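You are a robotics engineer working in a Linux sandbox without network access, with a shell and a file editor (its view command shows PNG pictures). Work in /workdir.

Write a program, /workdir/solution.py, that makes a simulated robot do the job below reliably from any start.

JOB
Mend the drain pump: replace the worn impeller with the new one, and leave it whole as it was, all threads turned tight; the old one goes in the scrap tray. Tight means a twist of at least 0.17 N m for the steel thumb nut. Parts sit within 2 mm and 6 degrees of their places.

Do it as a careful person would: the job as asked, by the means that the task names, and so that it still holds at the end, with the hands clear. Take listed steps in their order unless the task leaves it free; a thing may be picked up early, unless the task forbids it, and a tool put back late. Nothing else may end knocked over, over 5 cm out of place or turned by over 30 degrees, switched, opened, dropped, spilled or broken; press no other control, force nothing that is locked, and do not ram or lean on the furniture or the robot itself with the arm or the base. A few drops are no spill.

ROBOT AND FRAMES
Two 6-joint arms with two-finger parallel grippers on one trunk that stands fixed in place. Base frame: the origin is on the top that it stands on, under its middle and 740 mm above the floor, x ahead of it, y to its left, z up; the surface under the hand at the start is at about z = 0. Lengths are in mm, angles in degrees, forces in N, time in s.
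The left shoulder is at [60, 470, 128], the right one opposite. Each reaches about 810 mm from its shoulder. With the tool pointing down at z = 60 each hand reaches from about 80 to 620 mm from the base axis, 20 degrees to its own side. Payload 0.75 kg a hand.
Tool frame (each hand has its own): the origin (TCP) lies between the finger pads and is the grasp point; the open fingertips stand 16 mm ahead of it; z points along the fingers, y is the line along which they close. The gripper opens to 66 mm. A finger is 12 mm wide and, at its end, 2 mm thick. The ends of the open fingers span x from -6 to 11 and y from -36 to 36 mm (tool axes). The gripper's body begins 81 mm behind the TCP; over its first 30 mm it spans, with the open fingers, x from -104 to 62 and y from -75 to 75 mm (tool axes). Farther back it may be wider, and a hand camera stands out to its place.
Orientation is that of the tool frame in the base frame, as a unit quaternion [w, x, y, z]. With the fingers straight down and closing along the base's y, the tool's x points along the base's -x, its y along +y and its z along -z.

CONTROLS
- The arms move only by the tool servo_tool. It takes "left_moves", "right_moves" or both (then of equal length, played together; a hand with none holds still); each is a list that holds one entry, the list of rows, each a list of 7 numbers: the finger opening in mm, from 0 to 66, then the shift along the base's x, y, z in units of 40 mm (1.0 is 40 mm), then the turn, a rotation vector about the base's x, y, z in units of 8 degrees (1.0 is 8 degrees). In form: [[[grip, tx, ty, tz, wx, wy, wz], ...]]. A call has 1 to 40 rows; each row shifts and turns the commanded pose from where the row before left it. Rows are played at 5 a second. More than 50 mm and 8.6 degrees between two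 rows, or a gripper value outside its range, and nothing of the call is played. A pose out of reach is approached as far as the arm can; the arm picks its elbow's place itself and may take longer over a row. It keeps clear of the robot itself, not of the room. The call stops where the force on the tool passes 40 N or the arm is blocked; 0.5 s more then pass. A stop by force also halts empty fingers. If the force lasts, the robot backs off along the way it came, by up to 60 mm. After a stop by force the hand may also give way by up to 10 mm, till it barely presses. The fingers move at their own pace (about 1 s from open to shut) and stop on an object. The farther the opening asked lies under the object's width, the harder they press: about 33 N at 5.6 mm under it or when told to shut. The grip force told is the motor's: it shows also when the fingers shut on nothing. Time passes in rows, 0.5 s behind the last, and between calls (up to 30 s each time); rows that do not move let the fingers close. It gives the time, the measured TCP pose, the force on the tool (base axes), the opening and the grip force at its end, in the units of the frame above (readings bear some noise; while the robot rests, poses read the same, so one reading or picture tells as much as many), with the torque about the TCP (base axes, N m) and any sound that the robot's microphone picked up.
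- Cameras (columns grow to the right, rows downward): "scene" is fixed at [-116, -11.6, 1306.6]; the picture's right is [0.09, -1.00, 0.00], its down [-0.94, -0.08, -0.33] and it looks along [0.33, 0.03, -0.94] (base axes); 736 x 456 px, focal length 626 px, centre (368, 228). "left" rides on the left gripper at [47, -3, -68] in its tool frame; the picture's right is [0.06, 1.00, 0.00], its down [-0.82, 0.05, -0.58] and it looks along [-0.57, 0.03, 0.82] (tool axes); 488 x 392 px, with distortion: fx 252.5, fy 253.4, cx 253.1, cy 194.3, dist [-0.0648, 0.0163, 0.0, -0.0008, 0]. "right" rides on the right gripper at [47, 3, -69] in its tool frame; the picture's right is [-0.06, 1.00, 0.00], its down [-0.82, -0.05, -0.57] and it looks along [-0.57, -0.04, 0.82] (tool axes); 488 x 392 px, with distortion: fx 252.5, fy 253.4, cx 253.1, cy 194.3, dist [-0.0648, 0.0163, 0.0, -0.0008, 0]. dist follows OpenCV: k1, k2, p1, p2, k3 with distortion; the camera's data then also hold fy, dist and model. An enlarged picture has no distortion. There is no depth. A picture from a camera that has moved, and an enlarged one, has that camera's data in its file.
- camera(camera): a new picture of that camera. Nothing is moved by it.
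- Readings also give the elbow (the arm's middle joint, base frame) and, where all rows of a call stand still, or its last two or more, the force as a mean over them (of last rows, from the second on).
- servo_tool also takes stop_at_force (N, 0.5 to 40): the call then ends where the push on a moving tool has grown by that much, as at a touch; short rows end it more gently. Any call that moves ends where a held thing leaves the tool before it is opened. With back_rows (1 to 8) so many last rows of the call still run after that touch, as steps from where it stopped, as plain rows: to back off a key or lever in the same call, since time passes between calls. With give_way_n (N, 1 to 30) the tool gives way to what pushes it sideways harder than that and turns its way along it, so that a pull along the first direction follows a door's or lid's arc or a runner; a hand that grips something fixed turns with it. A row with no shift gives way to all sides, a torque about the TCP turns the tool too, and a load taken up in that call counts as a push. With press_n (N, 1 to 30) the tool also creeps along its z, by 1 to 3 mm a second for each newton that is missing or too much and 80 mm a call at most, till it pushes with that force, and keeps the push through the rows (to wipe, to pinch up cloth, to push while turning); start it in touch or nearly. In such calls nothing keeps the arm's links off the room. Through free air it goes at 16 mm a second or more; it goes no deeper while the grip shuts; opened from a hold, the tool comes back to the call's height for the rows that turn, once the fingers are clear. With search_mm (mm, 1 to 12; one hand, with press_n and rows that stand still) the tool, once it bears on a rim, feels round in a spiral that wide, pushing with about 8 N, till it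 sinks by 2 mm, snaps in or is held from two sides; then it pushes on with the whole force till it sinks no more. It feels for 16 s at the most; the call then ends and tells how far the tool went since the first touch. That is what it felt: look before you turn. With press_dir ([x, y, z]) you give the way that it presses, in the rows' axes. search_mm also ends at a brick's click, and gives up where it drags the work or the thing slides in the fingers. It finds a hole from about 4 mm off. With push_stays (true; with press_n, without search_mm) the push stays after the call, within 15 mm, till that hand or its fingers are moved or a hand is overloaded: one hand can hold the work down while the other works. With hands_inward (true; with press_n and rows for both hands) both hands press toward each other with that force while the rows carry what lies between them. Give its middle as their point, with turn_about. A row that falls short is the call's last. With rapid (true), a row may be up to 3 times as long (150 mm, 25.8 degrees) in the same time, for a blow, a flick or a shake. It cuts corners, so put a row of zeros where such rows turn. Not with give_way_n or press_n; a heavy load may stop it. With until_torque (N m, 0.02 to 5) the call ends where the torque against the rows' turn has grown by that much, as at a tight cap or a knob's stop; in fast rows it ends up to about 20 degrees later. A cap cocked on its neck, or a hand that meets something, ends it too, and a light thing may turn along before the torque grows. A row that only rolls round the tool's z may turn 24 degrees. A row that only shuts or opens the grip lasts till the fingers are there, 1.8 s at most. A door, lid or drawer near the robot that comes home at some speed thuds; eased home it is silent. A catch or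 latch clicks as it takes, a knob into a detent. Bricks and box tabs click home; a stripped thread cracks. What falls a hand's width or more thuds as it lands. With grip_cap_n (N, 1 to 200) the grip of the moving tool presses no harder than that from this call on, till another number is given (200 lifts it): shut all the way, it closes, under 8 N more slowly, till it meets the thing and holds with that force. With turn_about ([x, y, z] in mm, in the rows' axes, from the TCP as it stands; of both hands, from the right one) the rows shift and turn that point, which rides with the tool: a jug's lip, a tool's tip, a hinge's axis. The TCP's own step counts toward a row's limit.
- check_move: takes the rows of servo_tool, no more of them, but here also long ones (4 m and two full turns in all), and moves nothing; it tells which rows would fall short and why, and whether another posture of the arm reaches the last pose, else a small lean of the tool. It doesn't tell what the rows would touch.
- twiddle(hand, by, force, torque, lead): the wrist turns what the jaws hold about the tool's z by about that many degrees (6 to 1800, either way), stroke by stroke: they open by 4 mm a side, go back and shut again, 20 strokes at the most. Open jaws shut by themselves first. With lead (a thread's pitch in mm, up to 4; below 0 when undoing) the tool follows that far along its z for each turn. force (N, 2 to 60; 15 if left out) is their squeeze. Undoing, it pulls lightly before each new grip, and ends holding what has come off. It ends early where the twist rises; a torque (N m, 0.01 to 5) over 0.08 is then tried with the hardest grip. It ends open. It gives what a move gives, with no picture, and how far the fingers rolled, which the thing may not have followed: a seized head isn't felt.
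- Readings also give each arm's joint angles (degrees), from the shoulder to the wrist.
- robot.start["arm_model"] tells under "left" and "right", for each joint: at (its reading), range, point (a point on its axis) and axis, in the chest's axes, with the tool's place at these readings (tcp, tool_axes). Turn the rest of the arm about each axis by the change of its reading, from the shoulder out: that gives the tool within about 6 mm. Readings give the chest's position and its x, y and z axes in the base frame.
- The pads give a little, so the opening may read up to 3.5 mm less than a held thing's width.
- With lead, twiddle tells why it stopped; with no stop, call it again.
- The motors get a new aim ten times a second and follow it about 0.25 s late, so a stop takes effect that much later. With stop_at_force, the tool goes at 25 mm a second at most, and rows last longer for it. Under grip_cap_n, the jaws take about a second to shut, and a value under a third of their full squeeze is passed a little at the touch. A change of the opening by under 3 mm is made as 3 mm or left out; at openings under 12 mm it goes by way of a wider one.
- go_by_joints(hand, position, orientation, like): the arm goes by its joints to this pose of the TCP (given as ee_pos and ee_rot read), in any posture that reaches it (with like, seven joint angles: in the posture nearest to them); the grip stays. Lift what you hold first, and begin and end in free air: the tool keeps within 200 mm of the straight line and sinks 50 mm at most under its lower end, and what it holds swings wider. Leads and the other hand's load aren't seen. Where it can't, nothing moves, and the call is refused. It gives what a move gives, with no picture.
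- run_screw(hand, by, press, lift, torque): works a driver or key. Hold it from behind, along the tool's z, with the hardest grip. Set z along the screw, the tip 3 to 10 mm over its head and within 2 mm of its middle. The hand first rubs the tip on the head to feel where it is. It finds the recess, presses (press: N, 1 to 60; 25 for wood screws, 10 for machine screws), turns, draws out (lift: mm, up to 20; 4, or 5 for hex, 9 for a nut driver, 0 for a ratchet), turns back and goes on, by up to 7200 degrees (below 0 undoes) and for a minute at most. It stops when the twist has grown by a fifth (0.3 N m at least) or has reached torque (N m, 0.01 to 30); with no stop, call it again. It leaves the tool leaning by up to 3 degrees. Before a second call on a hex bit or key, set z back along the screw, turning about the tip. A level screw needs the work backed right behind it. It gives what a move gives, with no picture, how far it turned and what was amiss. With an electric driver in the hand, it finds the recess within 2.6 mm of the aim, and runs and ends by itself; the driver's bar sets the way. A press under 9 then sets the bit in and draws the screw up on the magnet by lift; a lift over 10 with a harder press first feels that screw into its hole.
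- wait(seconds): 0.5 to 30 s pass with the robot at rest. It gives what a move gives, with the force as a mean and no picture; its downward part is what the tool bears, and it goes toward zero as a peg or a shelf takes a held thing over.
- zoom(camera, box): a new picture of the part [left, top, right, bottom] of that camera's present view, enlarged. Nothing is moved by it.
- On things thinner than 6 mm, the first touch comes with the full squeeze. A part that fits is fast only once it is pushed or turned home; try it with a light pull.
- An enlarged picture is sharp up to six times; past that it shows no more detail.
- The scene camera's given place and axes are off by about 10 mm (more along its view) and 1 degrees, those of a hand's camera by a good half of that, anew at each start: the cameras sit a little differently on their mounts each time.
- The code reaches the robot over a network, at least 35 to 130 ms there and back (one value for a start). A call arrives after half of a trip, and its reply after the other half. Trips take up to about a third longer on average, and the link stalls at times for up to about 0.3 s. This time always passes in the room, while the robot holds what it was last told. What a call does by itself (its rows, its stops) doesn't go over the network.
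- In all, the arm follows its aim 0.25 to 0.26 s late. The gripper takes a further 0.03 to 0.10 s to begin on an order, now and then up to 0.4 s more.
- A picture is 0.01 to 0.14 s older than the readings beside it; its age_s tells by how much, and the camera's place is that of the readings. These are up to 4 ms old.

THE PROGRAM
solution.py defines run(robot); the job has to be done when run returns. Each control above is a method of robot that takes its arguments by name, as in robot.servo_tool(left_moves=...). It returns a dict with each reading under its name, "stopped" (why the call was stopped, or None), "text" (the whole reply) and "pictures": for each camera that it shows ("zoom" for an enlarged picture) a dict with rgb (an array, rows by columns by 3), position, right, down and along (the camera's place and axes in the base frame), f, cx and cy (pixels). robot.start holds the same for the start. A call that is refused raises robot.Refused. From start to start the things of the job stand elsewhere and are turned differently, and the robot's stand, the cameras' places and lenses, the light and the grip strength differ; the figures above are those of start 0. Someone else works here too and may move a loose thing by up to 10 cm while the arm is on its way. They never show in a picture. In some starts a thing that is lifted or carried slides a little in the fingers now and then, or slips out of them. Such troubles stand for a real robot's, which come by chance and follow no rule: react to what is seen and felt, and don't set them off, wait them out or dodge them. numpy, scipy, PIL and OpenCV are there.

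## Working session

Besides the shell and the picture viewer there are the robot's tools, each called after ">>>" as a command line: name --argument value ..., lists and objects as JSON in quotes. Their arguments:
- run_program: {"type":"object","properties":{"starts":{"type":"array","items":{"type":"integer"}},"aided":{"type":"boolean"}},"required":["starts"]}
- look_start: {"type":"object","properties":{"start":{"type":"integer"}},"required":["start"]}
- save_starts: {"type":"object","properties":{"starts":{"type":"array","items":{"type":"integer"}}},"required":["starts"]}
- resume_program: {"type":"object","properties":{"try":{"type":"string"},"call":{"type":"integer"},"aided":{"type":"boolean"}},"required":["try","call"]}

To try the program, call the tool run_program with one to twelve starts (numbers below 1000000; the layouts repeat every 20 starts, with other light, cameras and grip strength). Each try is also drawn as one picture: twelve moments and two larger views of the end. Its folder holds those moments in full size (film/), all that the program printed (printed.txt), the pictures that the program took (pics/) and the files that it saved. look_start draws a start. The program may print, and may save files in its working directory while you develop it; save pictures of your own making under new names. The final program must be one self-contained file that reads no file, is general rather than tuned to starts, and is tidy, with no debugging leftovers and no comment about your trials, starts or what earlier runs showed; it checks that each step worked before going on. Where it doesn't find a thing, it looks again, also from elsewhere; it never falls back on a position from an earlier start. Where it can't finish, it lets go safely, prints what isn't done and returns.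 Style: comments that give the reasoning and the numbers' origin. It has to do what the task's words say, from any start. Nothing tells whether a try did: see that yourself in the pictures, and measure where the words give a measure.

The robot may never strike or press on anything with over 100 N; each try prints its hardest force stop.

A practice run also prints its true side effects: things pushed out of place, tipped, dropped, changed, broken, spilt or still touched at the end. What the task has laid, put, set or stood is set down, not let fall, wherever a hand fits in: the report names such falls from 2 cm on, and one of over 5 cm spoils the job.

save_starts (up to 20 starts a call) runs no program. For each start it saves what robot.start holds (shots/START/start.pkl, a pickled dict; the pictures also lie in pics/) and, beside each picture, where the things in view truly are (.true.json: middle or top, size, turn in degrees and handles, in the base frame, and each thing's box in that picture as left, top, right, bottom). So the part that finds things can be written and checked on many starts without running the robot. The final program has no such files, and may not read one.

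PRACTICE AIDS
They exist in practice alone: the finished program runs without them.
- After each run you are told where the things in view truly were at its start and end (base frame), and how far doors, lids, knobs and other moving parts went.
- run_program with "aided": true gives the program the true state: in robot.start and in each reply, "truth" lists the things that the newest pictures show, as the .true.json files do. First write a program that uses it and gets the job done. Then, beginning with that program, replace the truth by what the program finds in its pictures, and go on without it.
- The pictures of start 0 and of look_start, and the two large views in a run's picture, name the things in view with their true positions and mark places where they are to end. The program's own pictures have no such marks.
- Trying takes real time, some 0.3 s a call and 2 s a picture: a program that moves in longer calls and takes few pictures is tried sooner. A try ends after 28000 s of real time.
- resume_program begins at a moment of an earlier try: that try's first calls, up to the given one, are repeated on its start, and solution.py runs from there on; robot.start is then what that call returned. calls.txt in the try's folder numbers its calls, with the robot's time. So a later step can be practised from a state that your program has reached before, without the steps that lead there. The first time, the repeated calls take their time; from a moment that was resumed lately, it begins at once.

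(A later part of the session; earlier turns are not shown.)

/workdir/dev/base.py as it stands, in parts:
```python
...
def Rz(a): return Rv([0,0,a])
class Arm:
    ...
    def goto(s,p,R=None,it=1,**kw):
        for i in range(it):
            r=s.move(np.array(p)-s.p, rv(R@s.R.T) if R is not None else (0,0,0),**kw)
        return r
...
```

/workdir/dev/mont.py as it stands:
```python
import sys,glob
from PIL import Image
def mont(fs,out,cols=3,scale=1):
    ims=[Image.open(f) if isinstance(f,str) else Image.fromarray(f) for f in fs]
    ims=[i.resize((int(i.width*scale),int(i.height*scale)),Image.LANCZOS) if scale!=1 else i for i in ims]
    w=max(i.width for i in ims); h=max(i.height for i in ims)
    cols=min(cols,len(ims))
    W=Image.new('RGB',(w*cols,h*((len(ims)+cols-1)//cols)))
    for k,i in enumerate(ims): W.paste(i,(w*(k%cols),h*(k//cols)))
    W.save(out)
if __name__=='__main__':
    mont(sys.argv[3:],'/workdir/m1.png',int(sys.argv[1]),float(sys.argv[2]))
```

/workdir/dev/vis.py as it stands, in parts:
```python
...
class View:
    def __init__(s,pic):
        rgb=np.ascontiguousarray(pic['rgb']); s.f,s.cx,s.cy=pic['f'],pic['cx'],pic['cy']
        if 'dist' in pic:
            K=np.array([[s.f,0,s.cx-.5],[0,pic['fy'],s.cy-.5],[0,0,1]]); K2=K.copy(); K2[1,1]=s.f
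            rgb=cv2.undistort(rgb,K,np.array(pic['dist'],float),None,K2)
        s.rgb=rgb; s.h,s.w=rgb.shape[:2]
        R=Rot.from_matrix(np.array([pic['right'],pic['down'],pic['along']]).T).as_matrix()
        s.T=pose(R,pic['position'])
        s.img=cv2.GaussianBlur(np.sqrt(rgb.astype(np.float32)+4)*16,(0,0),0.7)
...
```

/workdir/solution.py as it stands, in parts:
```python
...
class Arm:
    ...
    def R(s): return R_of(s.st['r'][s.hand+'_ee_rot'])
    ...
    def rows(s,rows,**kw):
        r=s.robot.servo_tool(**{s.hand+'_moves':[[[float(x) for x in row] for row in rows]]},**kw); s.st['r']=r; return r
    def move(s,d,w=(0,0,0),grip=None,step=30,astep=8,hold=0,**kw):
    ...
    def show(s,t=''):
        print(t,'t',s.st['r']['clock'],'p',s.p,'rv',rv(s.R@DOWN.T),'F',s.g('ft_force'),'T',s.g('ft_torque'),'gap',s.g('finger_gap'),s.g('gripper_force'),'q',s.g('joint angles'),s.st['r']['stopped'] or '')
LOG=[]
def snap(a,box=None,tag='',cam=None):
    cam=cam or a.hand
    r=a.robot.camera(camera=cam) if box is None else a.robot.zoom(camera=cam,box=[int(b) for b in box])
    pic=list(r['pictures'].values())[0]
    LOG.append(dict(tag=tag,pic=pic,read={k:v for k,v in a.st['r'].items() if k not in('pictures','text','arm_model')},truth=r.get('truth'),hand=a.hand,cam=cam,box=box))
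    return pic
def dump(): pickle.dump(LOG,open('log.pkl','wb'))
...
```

```bash
cd /workdir
mkdir -p src; cat > src/a_geom.py <<'EOF'
import cv2
import numpy as np
from numpy.linalg import inv, norm
from scipy.optimize import least_squares
from scipy.spatial.transform import Rotation


# ---------------------------------------------------------------- geometry (mm, degrees)

UP = np.array([0.0, 0.0, 1.0])
DOWN = np.diag([-1.0, 1.0, -1.0])  # fingers down, closing along the base's y


def rot(vector):
    return Rotation.from_rotvec(np.array(vector, float), degrees=True).as_matrix()


def rot_z(angle):
    return rot([0, 0, angle])


def rotvec(R):
    return Rotation.from_matrix(R).as_rotvec(degrees=True)


def pose(R=np.eye(3), t=(0, 0, 0)):
    T = np.eye(4)
    T[:3, :3], T[:3, 3] = R, t
    return T


def shift(x=0, y=0, z=0):
    return pose(t=(x, y, z))


def turn_at(R, point):
    """The motion that turns by R about a point."""
    return pose(R, point - R @ point)


def apply(T, points):
    return np.asarray(points, float) @ T[:3, :3].T + T[:3, 3]


def unit(v):
    return v / (norm(v, axis=-1, keepdims=True) + 1e-12)


def wrap(angle, period=360):
    return (angle + period / 2) % period - period / 2


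def bearing(v):
    return np.degrees(np.arctan2(v[1], v[0]))


def heading(angle):
    return np.array([np.cos(np.radians(angle)), np.sin(np.radians(angle)), 0.0])


def swing(a, b):
    """The shortest rotation (a vector) that takes direction a to direction b."""
    axis = np.cross(a, b)
    return unit(axis) * np.degrees(np.arctan2(norm(axis), a @ b))


def tilt(T):
    return norm(swing(UP, T[:3, 2]))


def upright(T):
    return pose(rot(swing(T[:3, 2], UP)) @ T[:3, :3], T[:3, 3])


EOF
cat > src/c_vision.py <<'EOF'
# ---------------------------------------------------------------- pictures and edge fitting

class View:
    """A picture as an ideal pinhole camera would have taken it."""

    def __init__(self, picture):
        rgb = np.ascontiguousarray(picture["rgb"])
        self.f = picture["f"]
        self.centre = np.array([picture["cx"], picture["cy"]]) - 0.5  # pixel 0 spans 0 to 1
        if "dist" in picture:
            K = np.array([[self.f, 0, self.centre[0]], [0, self.f, self.centre[1]], [0, 0, 1]])
            real = K.copy()
            real[1, 1] = picture["fy"]
            rgb = cv2.undistort(rgb, real, np.array(picture["dist"], float), None, K)
        self.rgb = rgb
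        self.size = np.array(rgb.shape[1::-1])
        axes = np.array([picture["right"], picture["down"], picture["along"]]).T
        self.given = pose(Rotation.from_matrix(axes).as_matrix(), picture["position"])
        self.pose = self.given  # a hand replaces this by its calibrated pose
        self.blocked = np.zeros(rgb.shape[:2], np.uint8)  # pixels that the fingers cover
        # The square root evens out the contrast of edges in light and in shadow.
        self.image = cv2.GaussianBlur(16 * np.sqrt(rgb.astype(np.float32) + 4), (0, 0), 0.7)

    def pixel(self, seen):
        """Pixels of points given in the camera's frame."""
        return self.centre + self.f * seen[..., :2] / np.maximum(seen[..., 2:], 1e-3)

    def project(self, points):
        return self.pixel(apply(inv(self.pose), points))

    def ray(self, pixel):
        return self.pose[:3, :3] @ np.r_[(np.asarray(pixel) - self.centre) / self.f, 1]

    def on_plane(self, pixel, z):
        ray = self.ray(pixel)
        return self.pose[:3, 3] + ray * (z - self.pose[2, 3]) / min(ray[2], -1e-3)

    def shows(self, pixels):
        inside = ((pixels > 3) & (pixels < self.size - 4)).all(-1)
        col, row = np.clip(pixels, 0, self.size - 1).astype(int).T
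        return inside & (self.blocked[row, col] == 0)

    def sample(self, pixels, image=None):
        pixels = pixels.astype(np.float32)
        return cv2.remap(self.image if image is None else image, pixels[..., 0], pixels[..., 1],
                         cv2.INTER_CUBIC, borderMode=cv2.BORDER_REPLICATE)

    def edges_across(self, pixels, normals, reach, count=3):
        """Offsets and strengths of the strongest edges along each normal."""
        s = np.arange(-reach - 1.5, reach + 1.75, 0.5)
        along = normals[:, ::-1] * [1, -1]
        line = pixels[:, None] + s[None, :, None] * normals[:, None]
        profile = sum(self.sample(line + k * along[:, None]) for k in (-1.5, 0, 1.5)) / 3
        slope = norm(profile[:, 2:] - profile[:, :-2], axis=2)
        a, b, c = slope[:, :-2], slope[:, 1:-1], slope[:, 2:]
        peaks = np.where((b > a) & (b >= c) & (b > 3), b, 0)  # below 3 it is the camera's grain
        offsets = s[2:-2] + 0.25 * (a - c) / np.minimum(a - 2 * b + c, -1e-6)
        best = np.argsort(-peaks, 1)[:, :count]
        return np.take_along_axis(offsets, best, 1), np.take_along_axis(peaks, best, 1)


def match(view, solids, T, others=(), spacing=4):
    """The visible edge points of a model at pose T, their pixels and their normals."""
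    to_camera = inv(view.pose) @ T
    eye = inv(to_camera)[:3, 3]
    depth = norm(apply(to_camera, solids[0].middle))
    points, tangents = map(np.vstack, zip(*(e for s in solids for e in s.outline(eye, spacing * depth / view.f))))
    seen = apply(to_camera, points)
    keep = view.shows(view.pixel(seen)) & (seen[:, 2] > 20)
    points, tangents = points[keep], tangents[keep]
    keep = np.ones(len(points), bool)
    for body, place in [(solids, T), *others]:
        local, local_eye = apply(inv(place) @ T, points), apply(inv(place), view.pose[:3, 3])
        for solid in body:
            keep &= ~solid.hides(local, local_eye)
    points, tangents = points[keep], tangents[keep]
    pixels = view.pixel(apply(to_camera, points))
    along = unit(view.pixel(apply(to_camera, points + 0.01 * tangents)) - pixels)
    return points, pixels, along[:, ::-1] * [-1, 1]


def fit(view, solids, T, reaches=(12, 8, 5, 3, 2), others=(), slack=(20, 8), pivot=None):
    """Moves a model from pose T until its edges lie on the picture's.

    slack is how far (mm, degrees; a pair, or six values in the base's axes) the true pose may lie
    from T. Returns the pose and the share of the model's visible edges that were found.
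    """
    pivot = solids[0].middle if pivot is None else np.asarray(pivot, float)
    stiffness = 1 / np.repeat(slack, 6 // len(slack)).astype(float) ** 2
    start, to_camera = T, inv(view.pose)
    for reach in reaches:
        points, pixels, normals = match(view, solids, T, others)
        if len(points) < 12:
            return T, 0.0
        offsets, strength = view.edges_across(pixels, normals, reach)
        for k in range(6):
            width = max(0.6, 0.5 * reach * 0.8 ** k)
            world, centre = apply(T, points), apply(T, pivot)
            seen = apply(to_camera, world)
            miss = offsets - ((view.pixel(seen) - pixels) * normals).sum(1)[:, None]
            # Each point is drawn to its candidate edges by their strength and nearness.
            pull = strength / (strength + 8) * np.exp(-0.5 * (miss / width) ** 2)
            total = pull.sum(1)
            # Neighbouring points err alike, so about eight of them count as one measurement.
            weight = total / (total + 0.3) / (8 * width ** 2)
            grad = np.c_[normals, -(normals * seen[:, :2]).sum(1) / seen[:, 2]] * view.f / seen[:, 2:]
            grad = grad @ to_camera[:3, :3]
            J = np.c_[grad, np.radians(np.cross(world - centre, grad))]
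            drift = np.r_[centre - apply(start, pivot), rotvec(T[:3, :3] @ start[:3, :3].T)]
            step = np.linalg.solve(J.T @ (J * weight[:, None]) + np.diag(stiffness),
                                   J.T @ (weight * (pull * miss).sum(1) / (total + 1e-9)) - stiffness * drift)
            T = shift(*step[:3]) @ turn_at(rot(step[3:]), centre) @ T
    return T, float(((np.abs(miss) < 1.2) & (strength > 0)).any(1).mean())


def colour_masks(rgb):
    r, g, b = cv2.GaussianBlur(rgb.astype(np.float32), (0, 0), 1).transpose(2, 0, 1)
    return {"yellow": (np.minimum(r, g) - b > 0.45 * r + 4) & (g > 0.62 * r) & (g < 1.12 * r) & (r > 35),
            "red": (r > 1.8 * g + 8) & (r > 1.8 * b + 8),
            "blue": (b > 1.25 * r + 6) & (b > 1.06 * g)}


EOF
cat > src/b_models.py <<'EOF'
# ---------------------------------------------------------------- shapes of the parts

def segment(a, b, step):
    n = int(norm(b - a) / step)
    return a + np.outer((np.arange(n) + 0.5) / max(n, 1), b - a), np.tile(unit(b - a), (n, 1))


class Cylinder:
    """An upright cylinder or tube. edges: which of top, bottom and sides show as edges."""

    def __init__(self, r, z0, z1, x=0, bore=0, edges="tbs"):
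        self.r, self.z0, self.z1, self.bore, self.edges = r, z0, z1, bore, edges
        self.middle = np.array([x, 0, (z0 + z1) / 2])

    def outline(self, eye, step):
        foot = self.middle * [1, 1, 0]
        for kind, r, z in (("t", self.r, self.z1), ("t", self.bore, self.z1),
                           ("b", self.r, self.z0), ("b", self.bore, self.z0)):
            if kind in self.edges and r:
                a = np.linspace(0, 2 * np.pi, max(8, int(2 * np.pi * r / step)), endpoint=False)
                yield (foot + np.c_[r * np.cos(a), r * np.sin(a), z + 0 * a],
                       np.c_[-np.sin(a), np.cos(a), 0 * a])
        distance = norm((eye - foot)[:2])
        if "s" in self.edges and distance > self.r:
            for side in (1, -1):
                rim = foot + self.r * heading(bearing(eye - foot) + side * np.degrees(np.arccos(self.r / distance)))
                yield segment(rim + self.z0 * UP, rim + self.z1 * UP, step)

    def hides(self, points, eye, margin=0.25):
        d = eye - points + 1e-9
        a, b = (self.z0 + margin - points[:, 2]) / d[:, 2], (self.z1 - margin - points[:, 2]) / d[:, 2]
        enter, leave = np.maximum(np.minimum(a, b), 0), np.minimum(np.maximum(a, b), 1)
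        o, d = (points - self.middle)[:, :2], d[:, :2]
        closest = np.clip(-(o * d).sum(1) / (d * d).sum(1), enter, leave)
        near, first, last = (norm(o + d * t[:, None], axis=1) for t in (closest, enter, leave))
        return (enter < leave) & (near < self.r - margin) & (np.maximum(first, last) > self.bore + margin)


class Box:
    """A box with edges rounded by r, turned about the z axis by yaw."""

    def __init__(self, x, y, z, r=0, edges="tbs", yaw=0):
        self.lo, self.hi = np.sort(np.array([x, y, z], float)).T
        self.r, self.edges, self.R = r, edges, rot_z(yaw)
        self.middle = self.R @ (self.lo + self.hi) / 2

    def outline(self, eye, step):
        lo, hi, eye = self.lo + self.r, self.hi - self.r, eye @ self.R
        for axis in range(3):
            across = [i for i in range(3) if i != axis]
            for signs in ((-1, -1), (-1, 1), (1, -1), (1, 1)):
                if ("s" if axis == 2 else "t" if signs[1] > 0 else "b") not in self.edges:
                    continue
                side = np.zeros(3)
                side[across] = signs
                a, b = np.where(side > 0, hi, lo), np.where(side >= 0, hi, lo)
                out = np.zeros(3)
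                if self.r:  # a rounded edge shows only where it is part of the silhouette
                    out = unit(np.cross(b - a, eye - a))
                    out *= self.r * np.sign(out @ side)
                    if (out * side < -1e-9).any():
                        continue
                points, tangents = segment(a + out, b + out, step)
                yield points @ self.R.T, tangents @ self.R.T

    def hides(self, points, eye, margin=0.25):
        points, margin = points @ self.R, margin + 0.3 * self.r
        d = eye @ self.R - points + 1e-9
        a, b = (self.lo + margin - points) / d, (self.hi - margin - points) / d
        return np.maximum(np.minimum(a, b).max(1), 0) < np.minimum(np.maximum(a, b).min(1), 1)


MOTOR = [Cylinder(31.9, 64, 86, edges="bs"), Box((-79.7, 79.7), (-55, 55), (0, 5.5), edges="t"),
         Box((-33, 33), (-30, 30), (5.5, 46.8)),
         Box((2, 31.8), (-50, -30.1), (10.4, 50.3), 4.7), Box((-31.8, -2), (-50, -30.1), (10.4, 50.3), 4.7),
         Cylinder(20, 46, 64, edges=""), Box((-68.7, 68.7), (-8.75, 8.75), (72.5, 83), 1.5),
         Box((-9, 9), (28, 62), (64, 82), edges="")]
COVER = [Cylinder(31.05, 89.2, 95.3, edges="ts"), Cylinder(25, 95.3, 112.3), Cylinder(15, 112.3, 137, bore=11.8),
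         Box((-70.8, -29), (-9.8, 9.8), (89.2, 95.4)), Box((29, 70.8), (-9.8, 9.8), (89.2, 95.4)), Cylinder(30, 86, 89.2, edges="")]
NUTS = [Cylinder(12, 102.3, 111.5, 60), Cylinder(12, 102.3, 111.5, -60)]
WHOLE = MOTOR + COVER + NUTS

# The outline of a fingertip as the hand's camera sees it, in the tool's frame with y counted from the
# finger's inner face: along its near outer edge to the tip, across the tip, back along its far edge.
FINGERTIP = np.array([[11.2, 9.3, 0], [8.2, 1.6, 16], [8.2, 0, 16], [-2.3, 0, 16], [-9.2, 1.9, -4]])


EOF
cat > src/d_hand.py <<'EOF'
# ---------------------------------------------------------------- one arm

class Trouble(Exception):
    """A step did not work and trying again did not help."""


def tool(point, yaw, lean=0):
    """A tool pose: fingers down, turned by yaw, then leaning about the line along which they close.

    At yaw 0 the hand's camera is on the robot's side; a positive lean points the fingers away from it.
    """
    return pose(rot_z(yaw) @ rot([0, -lean, 0]) @ DOWN, point)


class Hand:
    def __init__(self, robot, name, state):
        self.robot, self.name, self.state = robot, name, state
        arm = robot.start["arm_model"][name]
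        joints = np.array(arm["point"])
        self.shoulder = joints[1] + robot.start["chest position"]
        self.upper, self.fore = norm(joints[3] - joints[1]), norm(joints[5] - joints[3])
        self.length = norm(arm["tcp"] - joints[5])
        self.side = np.sign(self.shoulder[1])
        self.grip = 66
        self.offsets = np.zeros(6)  # true joint angles less those read
        first = View(robot.start["pictures"][name])
        self.given_mount = inv(self.read) @ first.given
        self.mount = self.given_mount  # the camera in the tool's frame
        self.lens = first.f, first.centre + 0.5, first.size
        self.pads = np.zeros((2, 3))  # how far each finger sits from where it should

    def value(self, key):
        return self.state[f"{self.name}_{key}"]

    @property
    def gap(self):
        return self.value("finger_gap")

    @property
    def read(self):
        w, x, y, z = self.value("ee_rot")
        return pose(Rotation.from_quat([x, y, z, w]).as_matrix(), self.value("ee_pos"))

    @property
    def pose(self):
        return self.corrected(self.read, self.offsets)

    def posture(self, T):
        """Wrist, elbow and the wrist's pitch axis of the elbow-up arm with its tool at T."""
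        wrist = apply(T, [0, 0, -self.length])
        span = wrist - self.shoulder
        across = unit(np.cross(UP, span))
        cos = (self.upper ** 2 + span @ span - self.fore ** 2) / (2 * self.upper * norm(span))
        elbow = self.shoulder + rot(-across * np.degrees(np.arccos(min(cos, 1)))) @ unit(span) * self.upper
        return wrist, elbow, across, unit(np.cross(wrist - elbow, T[:3, 2]))

    def corrected(self, T, offsets):
        """Where the tool at T gets to when each of the six joints turns by its offset."""
        wrist, elbow, across, pitch_axis = self.posture(T)
        joints = ((self.shoulder, UP), (self.shoulder, across), (elbow, across),
                  (wrist, unit(wrist - elbow)), (wrist, pitch_axis), (wrist, T[:3, 2]))
        for (point, axis), angle in reversed(list(zip(joints, offsets))):
            T = turn_at(rot(axis * angle), point) @ T
        return T

    def reading_for(self, T):
        aim = T
        for _ in range(3):
            aim = aim @ inv(self.corrected(aim, self.offsets)) @ T
        return aim

    def azimuth(self, point):
        return bearing(point - self.shoulder)

    def roll(self, T):
        """The last joint's angle: 0 with the camera toward the shoulder."""
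        pitch_axis = self.posture(T)[3]
        return np.degrees(np.arctan2(T[:3, 0] @ pitch_axis * -1, T[:3, 1] @ pitch_axis))

    def spare_reach(self, T):
        """How many mm the arm could stretch further at T; below 0 where a joint would be at its end."""
        aim = self.reading_for(T)
        wrist, elbow, _, _ = self.posture(aim)
        spare = self.upper + self.fore - max(norm(wrist - self.shoulder),
                                             norm(apply(T, [0, 0, -self.length]) - self.shoulder))
        pitch = norm(swing(unit(wrist - elbow), aim[:3, 2]))
        limits = (121 - pitch, 168 - abs(self.roll(aim)), norm((T[:3, 3] - self.shoulder)[:2]) - 190)
        return spare if min(limits) > 0 else min(limits)

    def within_reach(self, T, spare=10):
        """T, leaning outward about the grasp point as far as the arm needs to get there."""
        across = np.cross(UP, heading(self.azimuth(T[:3, 3])))
        for lean in range(0, 61, 2):
            leaning = turn_at(rot(-across * lean), T[:3, 3]) @ T
            if self.spare_reach(leaning) >= spare:
                return leaning
        return T

    def call(self, control, **options):
        reply = getattr(self.robot, control)(**options)
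        self.state.update(reply)
        return reply

    def play(self, readings, grips=None, **options):
        """Leads the tool through these poses (as they would be read); returns why it stopped, if it did."""
        rows, last = [], self.read
        for k, T in enumerate(readings):
            rows.append([float(self.grip if grips is None else grips[k]), *((T[:3, 3] - last[:3, 3]) / 40).tolist(),
                         *(rotvec(T[:3, :3] @ last[:3, :3].T) / 8).tolist()])
            last = T
        for k in range(0, len(rows), 40):
            stopped = self.call("servo_tool", **{f"{self.name}_moves": [rows[k:k + 40]]}, **options)["stopped"]
            if stopped:
                return stopped
        return None

    def path(self, a, b, step):
        """Poses on the straight line from a to b, with the wrist rolling the way that its range allows."""
        leans = [swing(-UP, T[:3, 2]) for T in (a, b)]
        yaws = [self.azimuth(T[:3, 3]) + wrap(bearing(-(rot(-lean) @ T[:3, 0])) - self.azimuth(T[:3, 3]))
                for T, lean in zip((a, b), leans)]
        n = int(max(norm(b[:3, 3] - a[:3, 3]) / step, (abs(yaws[1] - yaws[0]) + norm(leans[1] - leans[0])) / 8)) + 1
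        return [pose(rot(leans[0] + s * (leans[1] - leans[0])) @ rot_z(yaws[0] + s * (yaws[1] - yaws[0])) @ DOWN,
                     a[:3, 3] + s * (b[:3, 3] - a[:3, 3])) for s in np.arange(1, n + 1) / n]

    def move(self, *targets, step=25, **options):
        """Moves the tool through these true poses."""
        stops = [self.read] + [self.reading_for(T) for T in targets]
        return self.play([T for a, b in zip(stops, stops[1:]) for T in self.path(a, b, step)], **options)

    def nudge(self, offset, turn=(0, 0, 0), about=None, rows=1, **options):
        """Shifts and turns the commanded pose (in the base's axes, about a point given in the tool's frame)."""
        start = self.read
        centre = apply(start, (0, 0, 0) if about is None else about)
        return self.play([shift(*(s * np.array(offset, float))) @ turn_at(rot(s * np.array(turn, float)), centre) @ start
                          for s in np.arange(1, rows + 1) / rows], **options)

    def error(self, target, point):
        """The shift of a point of the tool and the turn that would bring the tool to target."""
        now = self.pose
        return apply(target, point) - apply(now, point), rotvec(target[:3, :3] @ now[:3, :3].T)

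    def settle(self, target, point=(0, 0, 12), within=(1.0, 1.5), tries=14):
        """Brings a point of the tool to its place at target (within so many mm sideways and in height).

        Friction holds each joint until the command has moved 2 to 3 mm on, so the error is fed back at
        0.6 of its size: that crosses the dead band in a few calls and does not swing.
        """
        for _ in range(tries):
            offset, turn = self.error(target, point)
            if norm(offset[:2]) < within[0] and abs(offset[2]) < within[1] and norm(turn) < 1.5:
                return True
            self.nudge(0.6 * offset, 0.5 * turn, point)
        return False

    def set_grip(self, opening, **options):
        self.grip = opening
        self.nudge((0, 0, 0), rows=2, **options)
        return self.gap

    def camera_pose(self):
        return self.pose @ self.mount

    def finger_outline(self, finger, gap):
        sign = (1, -1)[finger]
        return (FINGERTIP + [0, gap / 2, 0]) * [1, sign, 1] + self.pads[finger]

    def look(self, points=None, margin=12):
        """A picture enlarged to hold these points of the base frame, or the whole view."""
        if points is None:
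            picture = self.robot.camera(camera=self.name)["pictures"][self.name]
        else:
            f, centre, size = self.lens
            seen = apply(inv(self.camera_pose()), np.atleast_2d(points))
            pixels = np.clip(centre + f * seen[:, :2] / np.maximum(seen[:, 2:], 10), 0, size)
            lo, hi = pixels.min(0) - margin, pixels.max(0) + margin
            half = size / 2 * np.clip(((hi - lo) / size).max(), 1 / 5, 0.92)
            middle = np.clip((lo + hi) / 2, half, size - half)
            box = np.round(np.r_[middle - half, middle + half]).astype(int).tolist()
            picture = self.robot.zoom(camera=self.name, box=box)["pictures"]["zoom"]
        view = View(picture)
        view.read, view.gap, view.pose = self.read, self.gap, self.camera_pose()
        for finger in (0, 1):
            corners = view.pixel(apply(inv(self.mount), self.finger_outline(finger, self.gap)))
            ends = [corners[tip] + 3000 * unit(corners[end] - corners[tip]) for tip, end in ((1, 0), (3, 4))]
            polygon = np.round(np.vstack([ends[0], corners[1:4], ends[1]])).astype(np.int32)
            cv2.fillPoly(view.blocked, [polygon], 1)
            cv2.polylines(view.blocked, [polygon], True, 1, int(2.4 * view.f / 90) + 3)  # 1.2 mm all round
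        return view

    def see_fingers(self):
        """Finds the camera's true place on the hand from the fingertips at two openings."""
        views = []
        for opening in (30, 58):
            self.set_grip(opening)
            views.append(self.look(apply(self.pose, [[x, y, 8] for x in (-25, 25) for y in (-44, 44)])))
        spots = [(i, s) for i, n in enumerate((12, 1, 8, 12)) for s in (np.arange(n) + 1) / (n + 1)]

        def outline(view, finger, offset):
            corners = self.finger_outline(finger, view.gap) - self.pads[finger]
            points = np.array([corners[i] + s * (corners[i + 1] - corners[i]) for i, s in spots])
            pixels = view.pixel(apply(inv(self.given_mount), points + np.asarray(offset)[..., None, :]))
            corners = view.pixel(apply(inv(self.given_mount), corners))
            along = unit(np.diff(corners, axis=0))[[i for i, _ in spots]]
            return pixels, along[:, ::-1] * [-1, 1] * (1, -1)[finger]  # the normals point outward

        # The mount is some 5 mm off, so all places within 13 mm are tried for dark inside, light outside.
        grid = np.mgrid[-13:13.1, -13:13.1, -12:12.1:3].reshape(3, -1).T
        score = 0
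        for view in views:
            grey = cv2.GaussianBlur(np.log(view.rgb.max(2).astype(np.float32) + 8), (0, 0), 1.5)
            for finger in (0, 1):
                pixels, normals = outline(view, finger, grid)
                contrast = view.sample(pixels + 5 * normals, grey) - view.sample(pixels - 5 * normals, grey)
                score = score + np.clip(contrast, -0.4, 0.4).mean(1)
        x = np.r_[grid[np.argmax(score)], np.zeros(6)]
        for reach in (9, 5, 3):
            found = []
            for view in views:
                for finger in (0, 1):
                    pixels, normals = outline(view, finger, x[:3] + x[3:].reshape(2, 3)[finger])
                    offsets, strength = view.edges_across(pixels, normals, reach, 1)
                    found.append((view, finger, pixels + offsets * normals, strength[:, 0] > 6))

            def misses(x):
                # Fingers sit about 0.6 mm off each and have a little play, worth 2 px.
                parts = [x[3:] / 0.6]
                for view, finger, edge, valid in found:
                    pixels, normals = outline(view, finger, x[:3] + x[3:].reshape(2, 3)[finger])
                    parts.append(((pixels - edge) * normals).sum(1)[valid] / 2)
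                return np.concatenate(parts)
            result = least_squares(misses, x, loss="soft_l1")
            x = result.x
        self.finger_mount = shift(*-x[:3]) @ self.given_mount
        self.mount, self.pads = self.finger_mount, x[3:].reshape(2, 3)
        return (np.abs(result.fun[6:]) < 1).sum() / (4 * len(spots))

    def calibrate(self, sightings, pump):
        """Fits the joints' offsets, the camera's mount and the pump's place to sightings of the pump.

        A sighting is a pose as read and the pump's pose in the camera's frame. The spreads allowed are
        those given for the robot: the wrist's joints err by degrees, the big joints by half a degree.
        """
        tip = np.array([0, 0, 16.0])

        def unpack(x):
            mount = shift(*x[6:9]) @ turn_at(rot(x[9:12]), tip) @ self.finger_mount
            return x[:6], mount, pose(rot_z(x[14]) @ pump[:3, :3], pump[:3, 3] + [x[12], x[13], 0])

        def misses(x):
            offsets, mount, place = unpack(x)
            parts = [x / [0.5, 0.5, 0.5, 3, 3, 3, 0.6, 0.5, 0.8, 0.5, 0.5, 0.5, 50, 50, 20]]
            for read, seen in sightings:
                T = self.corrected(read, offsets) @ mount @ seen
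                parts.append((apply(T, 100 * UP) - apply(place, 100 * UP)) / 0.6)
                parts.append(rotvec(T[:3, :3] @ place[:3, :3].T) / [0.2, 0.2, 0.4])
            return np.concatenate(parts)
        result = least_squares(misses, np.zeros(15))
        self.offsets, self.mount, place = unpack(result.x)
        return place, float(np.sqrt(np.mean(result.fun[15:] ** 2)))


EOF
cat > dev/hook.py <<'EOF'


# ======== dev hooks
import os, pickle, time
np.set_printoptions(precision=2, suppress=True, linewidth=200)
class Rec:
    def __init__(s, robot): s.r=robot; s.start=robot.start; s.Refused=robot.Refused; s.n=0; s.log=[]; s.truth=robot.start.get('truth'); s.pic=0
    def __getattr__(s, k):
        def f(**kw):
            r=getattr(s.r,k)(**kw); s.n+=1
            if r.get('pictures'): s.pic=s.n
            if r.get('truth'): s.truth=r['truth']
            if r.get('stopped') or 'sound' in r['text'] or 'heard' in r['text']: print('   [%d %s] stopped=%s'%(s.n,k,r.get('stopped')),[l for l in r['text'].split('\n') if not l.startswith(('left','right','chest','clock'))])
            return r
        return f
VIEWS=[]
def keep(view,tag,**kw):
    d={k:v for k,v in view.__dict__.items() if k!='image'}; d.update(kw,tag=tag); VIEWS.append(d)
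def overlay(view,items,name=None,sc=2):
    im=cv2.resize(view.rgb,None,fx=sc,fy=sc,interpolation=cv2.INTER_CUBIC)
    for k,(solids,T) in enumerate(items):
        _,px,_=match(view,solids,T,[o for j,o in enumerate(items) if j!=k],spacing=2)
        for u in np.round((px+.5)*sc-.5).astype(int): im[u[1],u[0]]=[(255,0,255),(255,255,0),(255,0,0),(0,255,255)][k%4]
    if name: cv2.imwrite(name+'.jpg',im[...,::-1],[cv2.IMWRITE_JPEG_QUALITY,93])
    return im
def true_thing(robot,name): return [t for t in robot.truth if t['name']==name and 'centre' in t]
def show(h,t=''):
    T=h.pose; print('  ',t,'n',h.robot.n,'p',T[:3,3],'lean',swing(-UP,T[:3,2])[:2],'F',h.value('ft_force'),'T',h.value('ft_torque'),'gap',h.gap,h.value('gripper_force'),'q6',h.value('joint angles')[6],'roll %.1f'%h.roll(h.read))
def extra(r): return [l for l in r['text'].split('\n') if not l.startswith(('left_','right_','chest','clock','left j','right j'))]
EOF
cat > dev/e5.py <<'EOF'
BOXP=[[x,y,z] for x in(-80,80) for y in (-55,55) for z in (0,)]+[[x,0,112] for x in (-72,72)]+[[0,y,137] for y in (-15,15)]
def see(h,model,P,tag,big=False):
    v=h.look(apply(P,BOXP),margin=30 if big else 10)
    T,sc=fit(v,model,P,(20,14,10,8,5,3,2) if big else (10,6,4,3,2),pivot=(0,0,90))
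    if big and sc<.7:
        m=colour_masks(v.rgb)['yellow'].astype(np.uint8); n,lab,st,ce=cv2.connectedComponentsWithStats(cv2.dilate(m,np.ones((9,9),np.uint8)))
        c=apply(P,[0,-42,38]); k=min(range(1,n),key=lambda k:norm(ce[k]-v.project(c)))
        for s in (1,.5,0):
            e=v.pose[:3,3]; P2=turn_at(rot(s*swing(unit(c-e),unit(v.ray(ce[k])))),e)@shift(*((1-s)*(v.on_plane(ce[k],38)-c)))@P
            T2,s2=fit(v,model,P2,(20,14,10,8,5,3,2),pivot=(0,0,90))
            if s2>sc: T,sc=T2,s2
    print('see',tag,'%.2f'%sc,apply(T,100*UP)-apply(P,100*UP),rotvec(T[:3,:3]@P[:3,:3].T)); keep(v,tag,P=T); return v,T,sc
def calib(h,P):
    c=P[:3,3]; az=h.azimuth(c)
    h.move(tool(h.shoulder*[1,1,0]+300*heading(az+h.side*15)+250*UP,az))
    print('fingers',h.see_fingers(),(h.mount-h.given_mount)[:3,3],h.pads.ravel())
    S=[]
    for k,(roll,z,back) in enumerate(((0,230,20),(-65,200,10),(65,200,10),(0,180,70),(0,190,30))):
        y=az+roll
        h.move(h.within_reach(tool(c+z*UP-back*heading(y),y)))
        v,T,sc=see(h,WHOLE,P,'cal',big=k<2)
        S.append((v.read,inv(v.pose)@T)); P,rms=h.calibrate(S,P); print('   cal',rms,h.offsets,(h.mount-h.given_mount)[:3,3],P[:3,3],bearing(P[:3,0]))
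    return P
def park(h):
    T=h.pose; h.move(h.within_reach(shift(0,0,max(0,200-T[2,3]))@T),tool(h.shoulder*[1,1,0]+300*heading(-h.side*15)+250*UP,-h.side*15))
def run(robot):
    robot=Rec(robot); state=dict(robot.start); L,R=Hand(robot,'left',state),Hand(robot,'right',state)
    t=true_thing(robot,'pump cover')[0]; P=pose(rot_z(t['yaw']),t['centre'][:2]+[0])
    park(R); h=L
    P=calib(h,P); yaw=bearing(P[:3,0])+90
    pickle.dump((P,h.offsets,h.mount,h.pads),open('cal.pkl','wb'))
    h.set_grip(38)
    h.move(tool(apply(P,[-60,0,150]),yaw)); v,P,sc=see(h,WHOLE,P,'hover'); show(h)
    G=tool(apply(P,[-60,0,115]),yaw)
    h.move(shift(z=18)@G); n=robot.n; print(h.settle(shift(z=18)@G),robot.n-n); show(h)
    h.move(G,step=6); show(h); n=robot.n; print(h.settle(G),robot.n-n); show(h); v,P,sc=see(h,WHOLE,P,'atnut'); overlay(v,[(WHOLE,P)],'atnut')
    print(apply(inv(P),apply(h.pose,[0,0,16])))
    for i in range(4):
        r=h.call('twiddle',hand=h.name,by=-720,force=30,lead=-1); print(extra(r)); show(h,'tw')
        v=h.look(apply(h.pose,[[x,y,16] for x in(-30,30) for y in (-40,40)])); keep(v,'tw'); print(true_thing(robot,'steel thumb nut'))
        if h.gap<26: break
    pickle.dump(VIEWS,open('views.pkl','wb'))
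EOF
cat src/a_*.py src/b_*.py src/c_*.py src/d_*.py dev/hook.py dev/e5.py > solution.py
```

```text
(no output)
```

>>> run_program --starts '[8]' --aided true

```text
start 8: the program ran to its end; ended at 282 s after 51 calls; force stops 0; side effects: none; picture: runs/007_start8/film.png
truly, at the start (base frame, mm): pump motor middle [249.0, 21.0, 56.0], turned -123.0 degrees; new impeller middle [339.0, 292.0, 18.0], turned -80.0 degrees; lint strainer middle [246.0, 23.0, 95.0], turned -123.0 degrees; pump cover middle [246.0, 23.0, 113.0], turned -123.0 degrees; steel thumb nut middle [278.0, 73.0, 103.0], turned -123.0 degrees; steel thumb nut middle [214.0, -28.0, 103.0], turned -123.0 degrees; scrap tray top [308.0, -229.0, 4.0], turned -67.0 degrees; scrap tray middle [308.0, -229.0, 18.0], turned -67.0 degrees; pump leaflet middle [540.0, -78.0, 133.0], turned -100.0 degrees; pump parts tray middle [320.0, 349.0, 8.0], turned -80.0 degrees
truly, at the end (base frame, mm): pump motor middle [255.0, 16.0, 56.0], turned -95.0 degrees; new impeller middle [339.0, 292.0, 18.0], turned -80.0 degrees; lint strainer middle [252.0, 16.0, 95.0], turned -95.0 degrees; pump cover middle [251.0, 17.0, 113.0], turned -95.0 degrees; steel thumb nut middle [256.0, 76.0, 105.0], turned 161.0 degrees; steel thumb nut middle [247.0, -43.0, 103.0], turned -91.0 degrees; scrap tray top [308.0, -229.0, 4.0], turned -67.0 degrees; pump parts tray middle [320.0, 349.0, 8.0], turned -80.0 degrees; pump leaflet middle [540.0, -78.0, 133.0], turned -100.0 degrees; scrap tray middle [308.0, -229.0, 18.0], turned -67.0 degrees
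1.65 -6.94] [248.67  13.75   0.  ] -123.72354943908995
see hover 0.88 [0.94 0.02 0.29] [-0.05 -0.    0.29]
    n 19 p [282.9   61.11 154.16] lean [-0.08 -0.84] F [-0.1, -0.2, 0.8] T [0.04, 0.03, -0.05] gap 37.9 0.1 q6 26.9 roll 26.9
True 9
    n 29 p [283.47  63.64 132.47] lean [ 0.14 -0.23] F [1.7, -2.4, -0.2] T [-0.01, 0.05, -0.06] gap 37.9 0.1 q6 27.0 roll 27.0
    n 30 p [281.48  64.52 117.85] lean [-0.26 -0.47] F [1.7, -2.6, 0.8] T [-0.03, 0.02, -0.04] gap 37.9 0.1 q6 27.4 roll 27.5
False 14
    n 44 p [283.37  64.94 116.17] lean [0.28 0.17] F [-1.8, 2.8, -1.2] T [-0.02, -0.05, -0.04] gap 37.9 0.1 q6 26.9 roll 27.0
see atnut 0.89 [-0.16 -0.07  0.35] [-0.04 -0.01 -0.17]
[-61.49  -0.2   99.6 ]
['fingers rolled: -481.0', 'strokes: 5']
   tw n 46 p [282.55  64.35 112.26] lean [-0.42 -0.03] F [0.7, -1.6, 0.3] T [0.0, 0.02, 0.02] gap 66.0 0.0 q6 146.5 roll 146.5
[{'name': 'steel thumb nut', 'centre': [278.0, 73.0, 105.0], 'size': [24.0, 24.0, 17.0], 'yaw': -4.0, 'tilt': 0, 'foot_top_z': [96.0, 113.0]}, {'name': 'steel thumb nut', 'centre': [214.0, -28.0, 103.0], 'size': [24.0, 24.0, 17.0], 'yaw': -123.0, 'tilt': 0, 'foot_top_z': [95.0, 112.0]}]
   [48 twiddle] stopped=it turns too hard, or the strokes slip, at about 1.07 N m ['fingers rolled: -207.0', 'strokes: 5', 'stopped: it turns too hard, or the strokes slip, at about 1.07 N m']
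['fingers rolled: -207.0', 'strokes: 5', 'stopped: it turns too hard, or the strokes slip, at about 1.07 N m']
   tw n 48 p [280.58  65.87  91.49] lean [0.01 0.54] F [-0.8, -0.1, 0.1] T [0.0, -0.04, -0.05] gap 65.8 0.1 q6 125.6 roll 125.6
[{'name': 'steel thumb nut', 'centre': [277.0, 75.0, 105.0], 'size': [24.0, 24.0, 17.0], 'yaw': -172.0, 'tilt': 0, 'foot_top_z': [97.0, 114.0]}, {'name': 'steel thumb nut', 'centre': [216.0, -29.0, 103.0], 'size': [24.0, 24.0, 17.0], 'yaw': -118.0, 'tilt': 0, 'foot_top_z': [95.0, 112.0]}]
   [50 twiddle] stopped=the grip shut on nothing ['fingers rolled: -31.0', 'strokes: 2', 'stopped: the grip shut on nothing']
['fingers rolled: -31.0', 'strokes: 2', 'stopped: the grip shut on nothing']
   tw n 50 p [291.03  73.56  81.95] lean [1.17 0.79] F [0.1, -0.4, 0.3] T [0.02, -0.02, 0.01] gap 0.0 19.8 q6 87.2 roll 87.3
[{'name': 'steel thumb nut', 'centre': [256.0, 76.0, 105.0], 'size': [24.0, 24.0, 17.0], 'yaw': 161.0, 'tilt': 0, 'foot_top_z': [97.0, 114.0]}, {'name': 'steel thumb nut', 'centre': [247.0, -43.0, 103.0], 'size': [24.0, 24.0, 17.0], 'yaw': -91.0, 'tilt': 0, 'foot_top_z': [95.0, 112.0]}]
```

```bash
cd /workdir; head -14 runs/007_start8/printed.txt; tail -9 runs/007_start8/calls.txt; python3 dev/mont.py 4 0.8 runs/007_start8/pics/04[5-9]*.png runs/007_start8/pics/05*.png
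```

```text
fingers 0.9696969696969697 [ 2.94  1.67 -7.34] [ 0.13  0.08  0.06 -0.13 -0.08 -0.06]
see cal 0.88 [17.53 19.42 -4.58] [ 5.63 -2.27 -0.5 ]
   cal 0.05571617239647489 [ 0.   -0.33 -0.24 -4.19 -3.62 -0.08] [ 3.1   1.84 -7.32] [249.5   12.01   0.  ] -123.97964813652106
see cal 0.84 [ 0.92  0.4  -1.12] [ 0.09 -0.4  -0.45]
   cal 0.4174311360523511 [ 0.   -0.4  -0.24 -4.4  -3.21  0.33] [ 3.45  1.7  -7.09] [248.25  13.18   0.  ] -124.64817034965199
see cal 0.87 [-0.41 -0.51  0.58] [-0.2   0.35  0.44]
   cal 0.46404840712426276 [-0.   -0.37 -0.25 -4.28 -3.14 -0.54] [ 3.67  1.64 -6.92] [248.83  13.56   0.  ] -123.59927887158165
see cal 0.90 [-0.06  0.12  0.32] [-0.05 -0.02  0.1 ]
   cal 0.4201188191791033 [-0.   -0.38 -0.23 -4.28 -3.13 -0.54] [ 3.62  1.64 -6.89] [248.79  13.71   0.  ] -123.57101596309752
see cal 0.89 [ 0.78 -1.15  0.68] [-0.04 -0.07  0.05]
   cal 0.5598945740534671 [ 0.   -0.44 -0.1  -4.29 -3.19 -0.38] [ 3.69  1.65 -6.94] [248.67  13.75   0.  ] -123.72354943908995
see hover 0.88 [0.94 0.02 0.29] [-0.05 -0.    0.29]
    n 19 p [282.9   61.11 154.16] lean [-0.08 -0.84] F [-0.1, -0.2, 0.8] T [0.04, 0.03, -0.05] gap 37.9 0.1 q6 26.9 roll 26.9
True 9
43 44.6 s servo_tool
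44 45.3 s servo_tool
45 45.4 s zoom
46 117.6 s twiddle
47 117.6 s zoom
48 224.0 s twiddle
49 224.1 s zoom
50 282.2 s twiddle
51 282.3 s zoomTraceback (most recent call last):
  File "/workdir/dev/mont.py", line 12, in <module>
    mont(sys.argv[3:],'/workdir/m1.png',int(sys.argv[1]),float(sys.argv[2]))
    ~~~~^^^^^^^^^^^^^^^^^^^^^^^^^^^^^^^^^^^^^^^^^^^^^^^^^^^^^^^^^^^^^^^^^^^^
  File "/workdir/dev/mont.py", line 4, in mont
    ims=[Image.open(f) if isinstance(f,str) else Image.fromarray(f) for f in fs]
         ~~~~~~~~~~^^^
    fp = builtins.open(filename, "rb")
FileNotFoundError: [Errno 2] No such file or directory: 'runs/007_start8/pics/04[5-9]*.png'
```

View /workdir/m1.png

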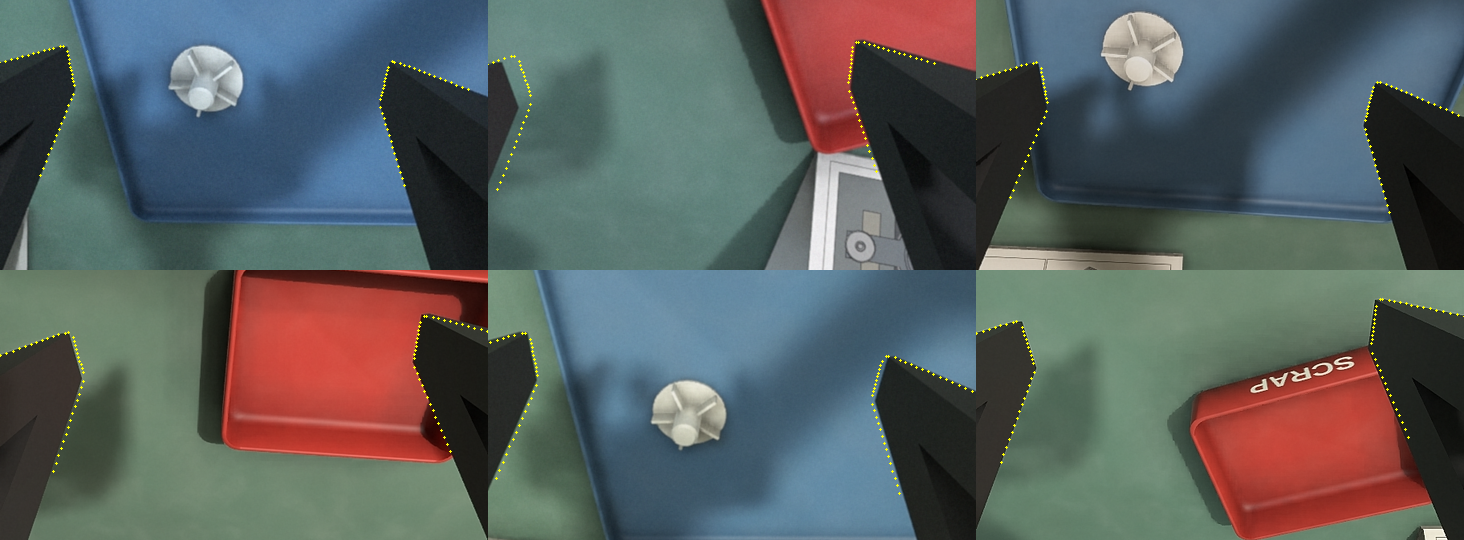

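```bash
cd /workdir
python3 -c "
import pickle
for s in range(20):
    d=pickle.load(open(f'shots/{s}/start.pkl','rb')); print(d['left_ee_rot'],d['right_ee_rot'],end=' | ' if s%2==0 else '\n')
"
cat > dev/e6.py <<'EOF'
def run(robot):
    st={'r':robot.start}; L=Arm(robot,'left',st); Rr=Arm(robot,'right',st)
    Rr.goto([250,-380,300])
    p0=np.array([320,30,190.]); L.goto(p0,Rz(-40)@DOWN)
    u=np.array([260,-440,0.]); u/=np.linalg.norm(u); w=np.array([-u[1],u[0],0]); B=np.array([u,w,[0,0,1]])
    aim=np.zeros(3)
    def mv(d,n=1,**kw):
        nonlocal aim
        aim=aim+d; L.rows([[66,*(B.T@np.array(d,float)/n/40),0,0,0]]*n,**kw); return B@(L.p-p0)-aim
    t=time.time()
    for n,kw in ((2,{}),(8,{}),(25,{}),(4,dict(stop_at_force=30))):
        E=[];U=[]
        for i in range(6): U.append(mv([0,0,12],2)); E.append(mv([0,0,-12],n,**kw))
        print('down12',n,kw,'mean',np.mean(E,0),'sd',np.std(E,0),'up',np.mean(U,0),np.std(U,0))
    print(time.time()-t)
    mv([0,0,12],2)
    for n in (1,4):
        print('stair',n); 
        for i in range(10): print(mv([0,0,-1.5],n),B@L.g('ft_force'))
        mv([0,0,15],2)
    mv([0,0,-12],4)
    for d in ([0,0,0],[0,0,0],[.01,0,0],[.01,0,0],[.01,0,0],[.1,0,0],[.1,0,0],[.1,0,0],[0,.5,0],[0,.5,0],[0,.5,0],[0,.5,0],[0,.5,0],[0,.5,0],[.5,0,0],[.5,0,0],[.5,0,0],[.5,0,0],[.5,0,0],[-.5,0,0],[-.5,0,0],[-.5,0,0],[-.5,0,0],[-.5,0,0]):
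        print(d,mv(d)+aim,B@L.g('ft_force'))
EOF
cat dev/base.py dev/e6.py > solution.py
```

```text
[-0.007, 0.004, 1.0, 0.008] [-0.005, -0.004, 1.0, -0.005] | [-0.01, 0.0, 1.0, -0.001] [-0.009, -0.001, 1.0, -0.003]
[-0.006, 0.002, 1.0, 0.008] [-0.006, -0.004, 1.0, -0.009] | [-0.006, 0.003, 1.0, 0.007] [-0.005, -0.004, 1.0, -0.008]
[-0.005, 0.004, 1.0, 0.01] [-0.007, -0.002, 1.0, -0.008] | [-0.006, 0.003, 1.0, 0.009] [-0.006, -0.004, 1.0, -0.008]
[-0.007, 0.003, 1.0, 0.008] [-0.007, -0.004, 1.0, -0.01] | [-0.006, 0.004, 1.0, 0.01] [-0.008, -0.003, 1.0, -0.006]
[-0.004, 0.002, 1.0, 0.009] [-0.007, -0.004, 1.0, -0.008] | [-0.005, 0.003, 1.0, 0.009] [-0.007, -0.003, 1.0, -0.008]
[-0.007, 0.004, 1.0, 0.01] [-0.006, -0.004, 1.0, -0.005] | [-0.009, 0.003, 1.0, 0.006] [-0.007, -0.005, 1.0, -0.009]
[-0.007, 0.002, 1.0, 0.009] [-0.006, -0.003, 1.0, -0.007] | [-0.01, 0.0, 1.0, 0.001] [-0.007, -0.001, 1.0, -0.005]
[-0.006, 0.003, 1.0, 0.01] [-0.007, -0.003, 1.0, -0.008] | [-0.007, 0.004, 1.0, 0.01] [-0.008, -0.002, 1.0, -0.007]
[-0.007, 0.003, 1.0, 0.009] [-0.007, -0.003, 1.0, -0.008] | [-0.007, 0.002, 1.0, 0.008] [-0.005, -0.003, 1.0, -0.009]
[-0.007, 0.002, 1.0, 0.008] [-0.007, -0.003, 1.0, -0.009] | [-0.007, 0.003, 1.0, 0.008] [-0.007, -0.004, 1.0, -0.009]
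```

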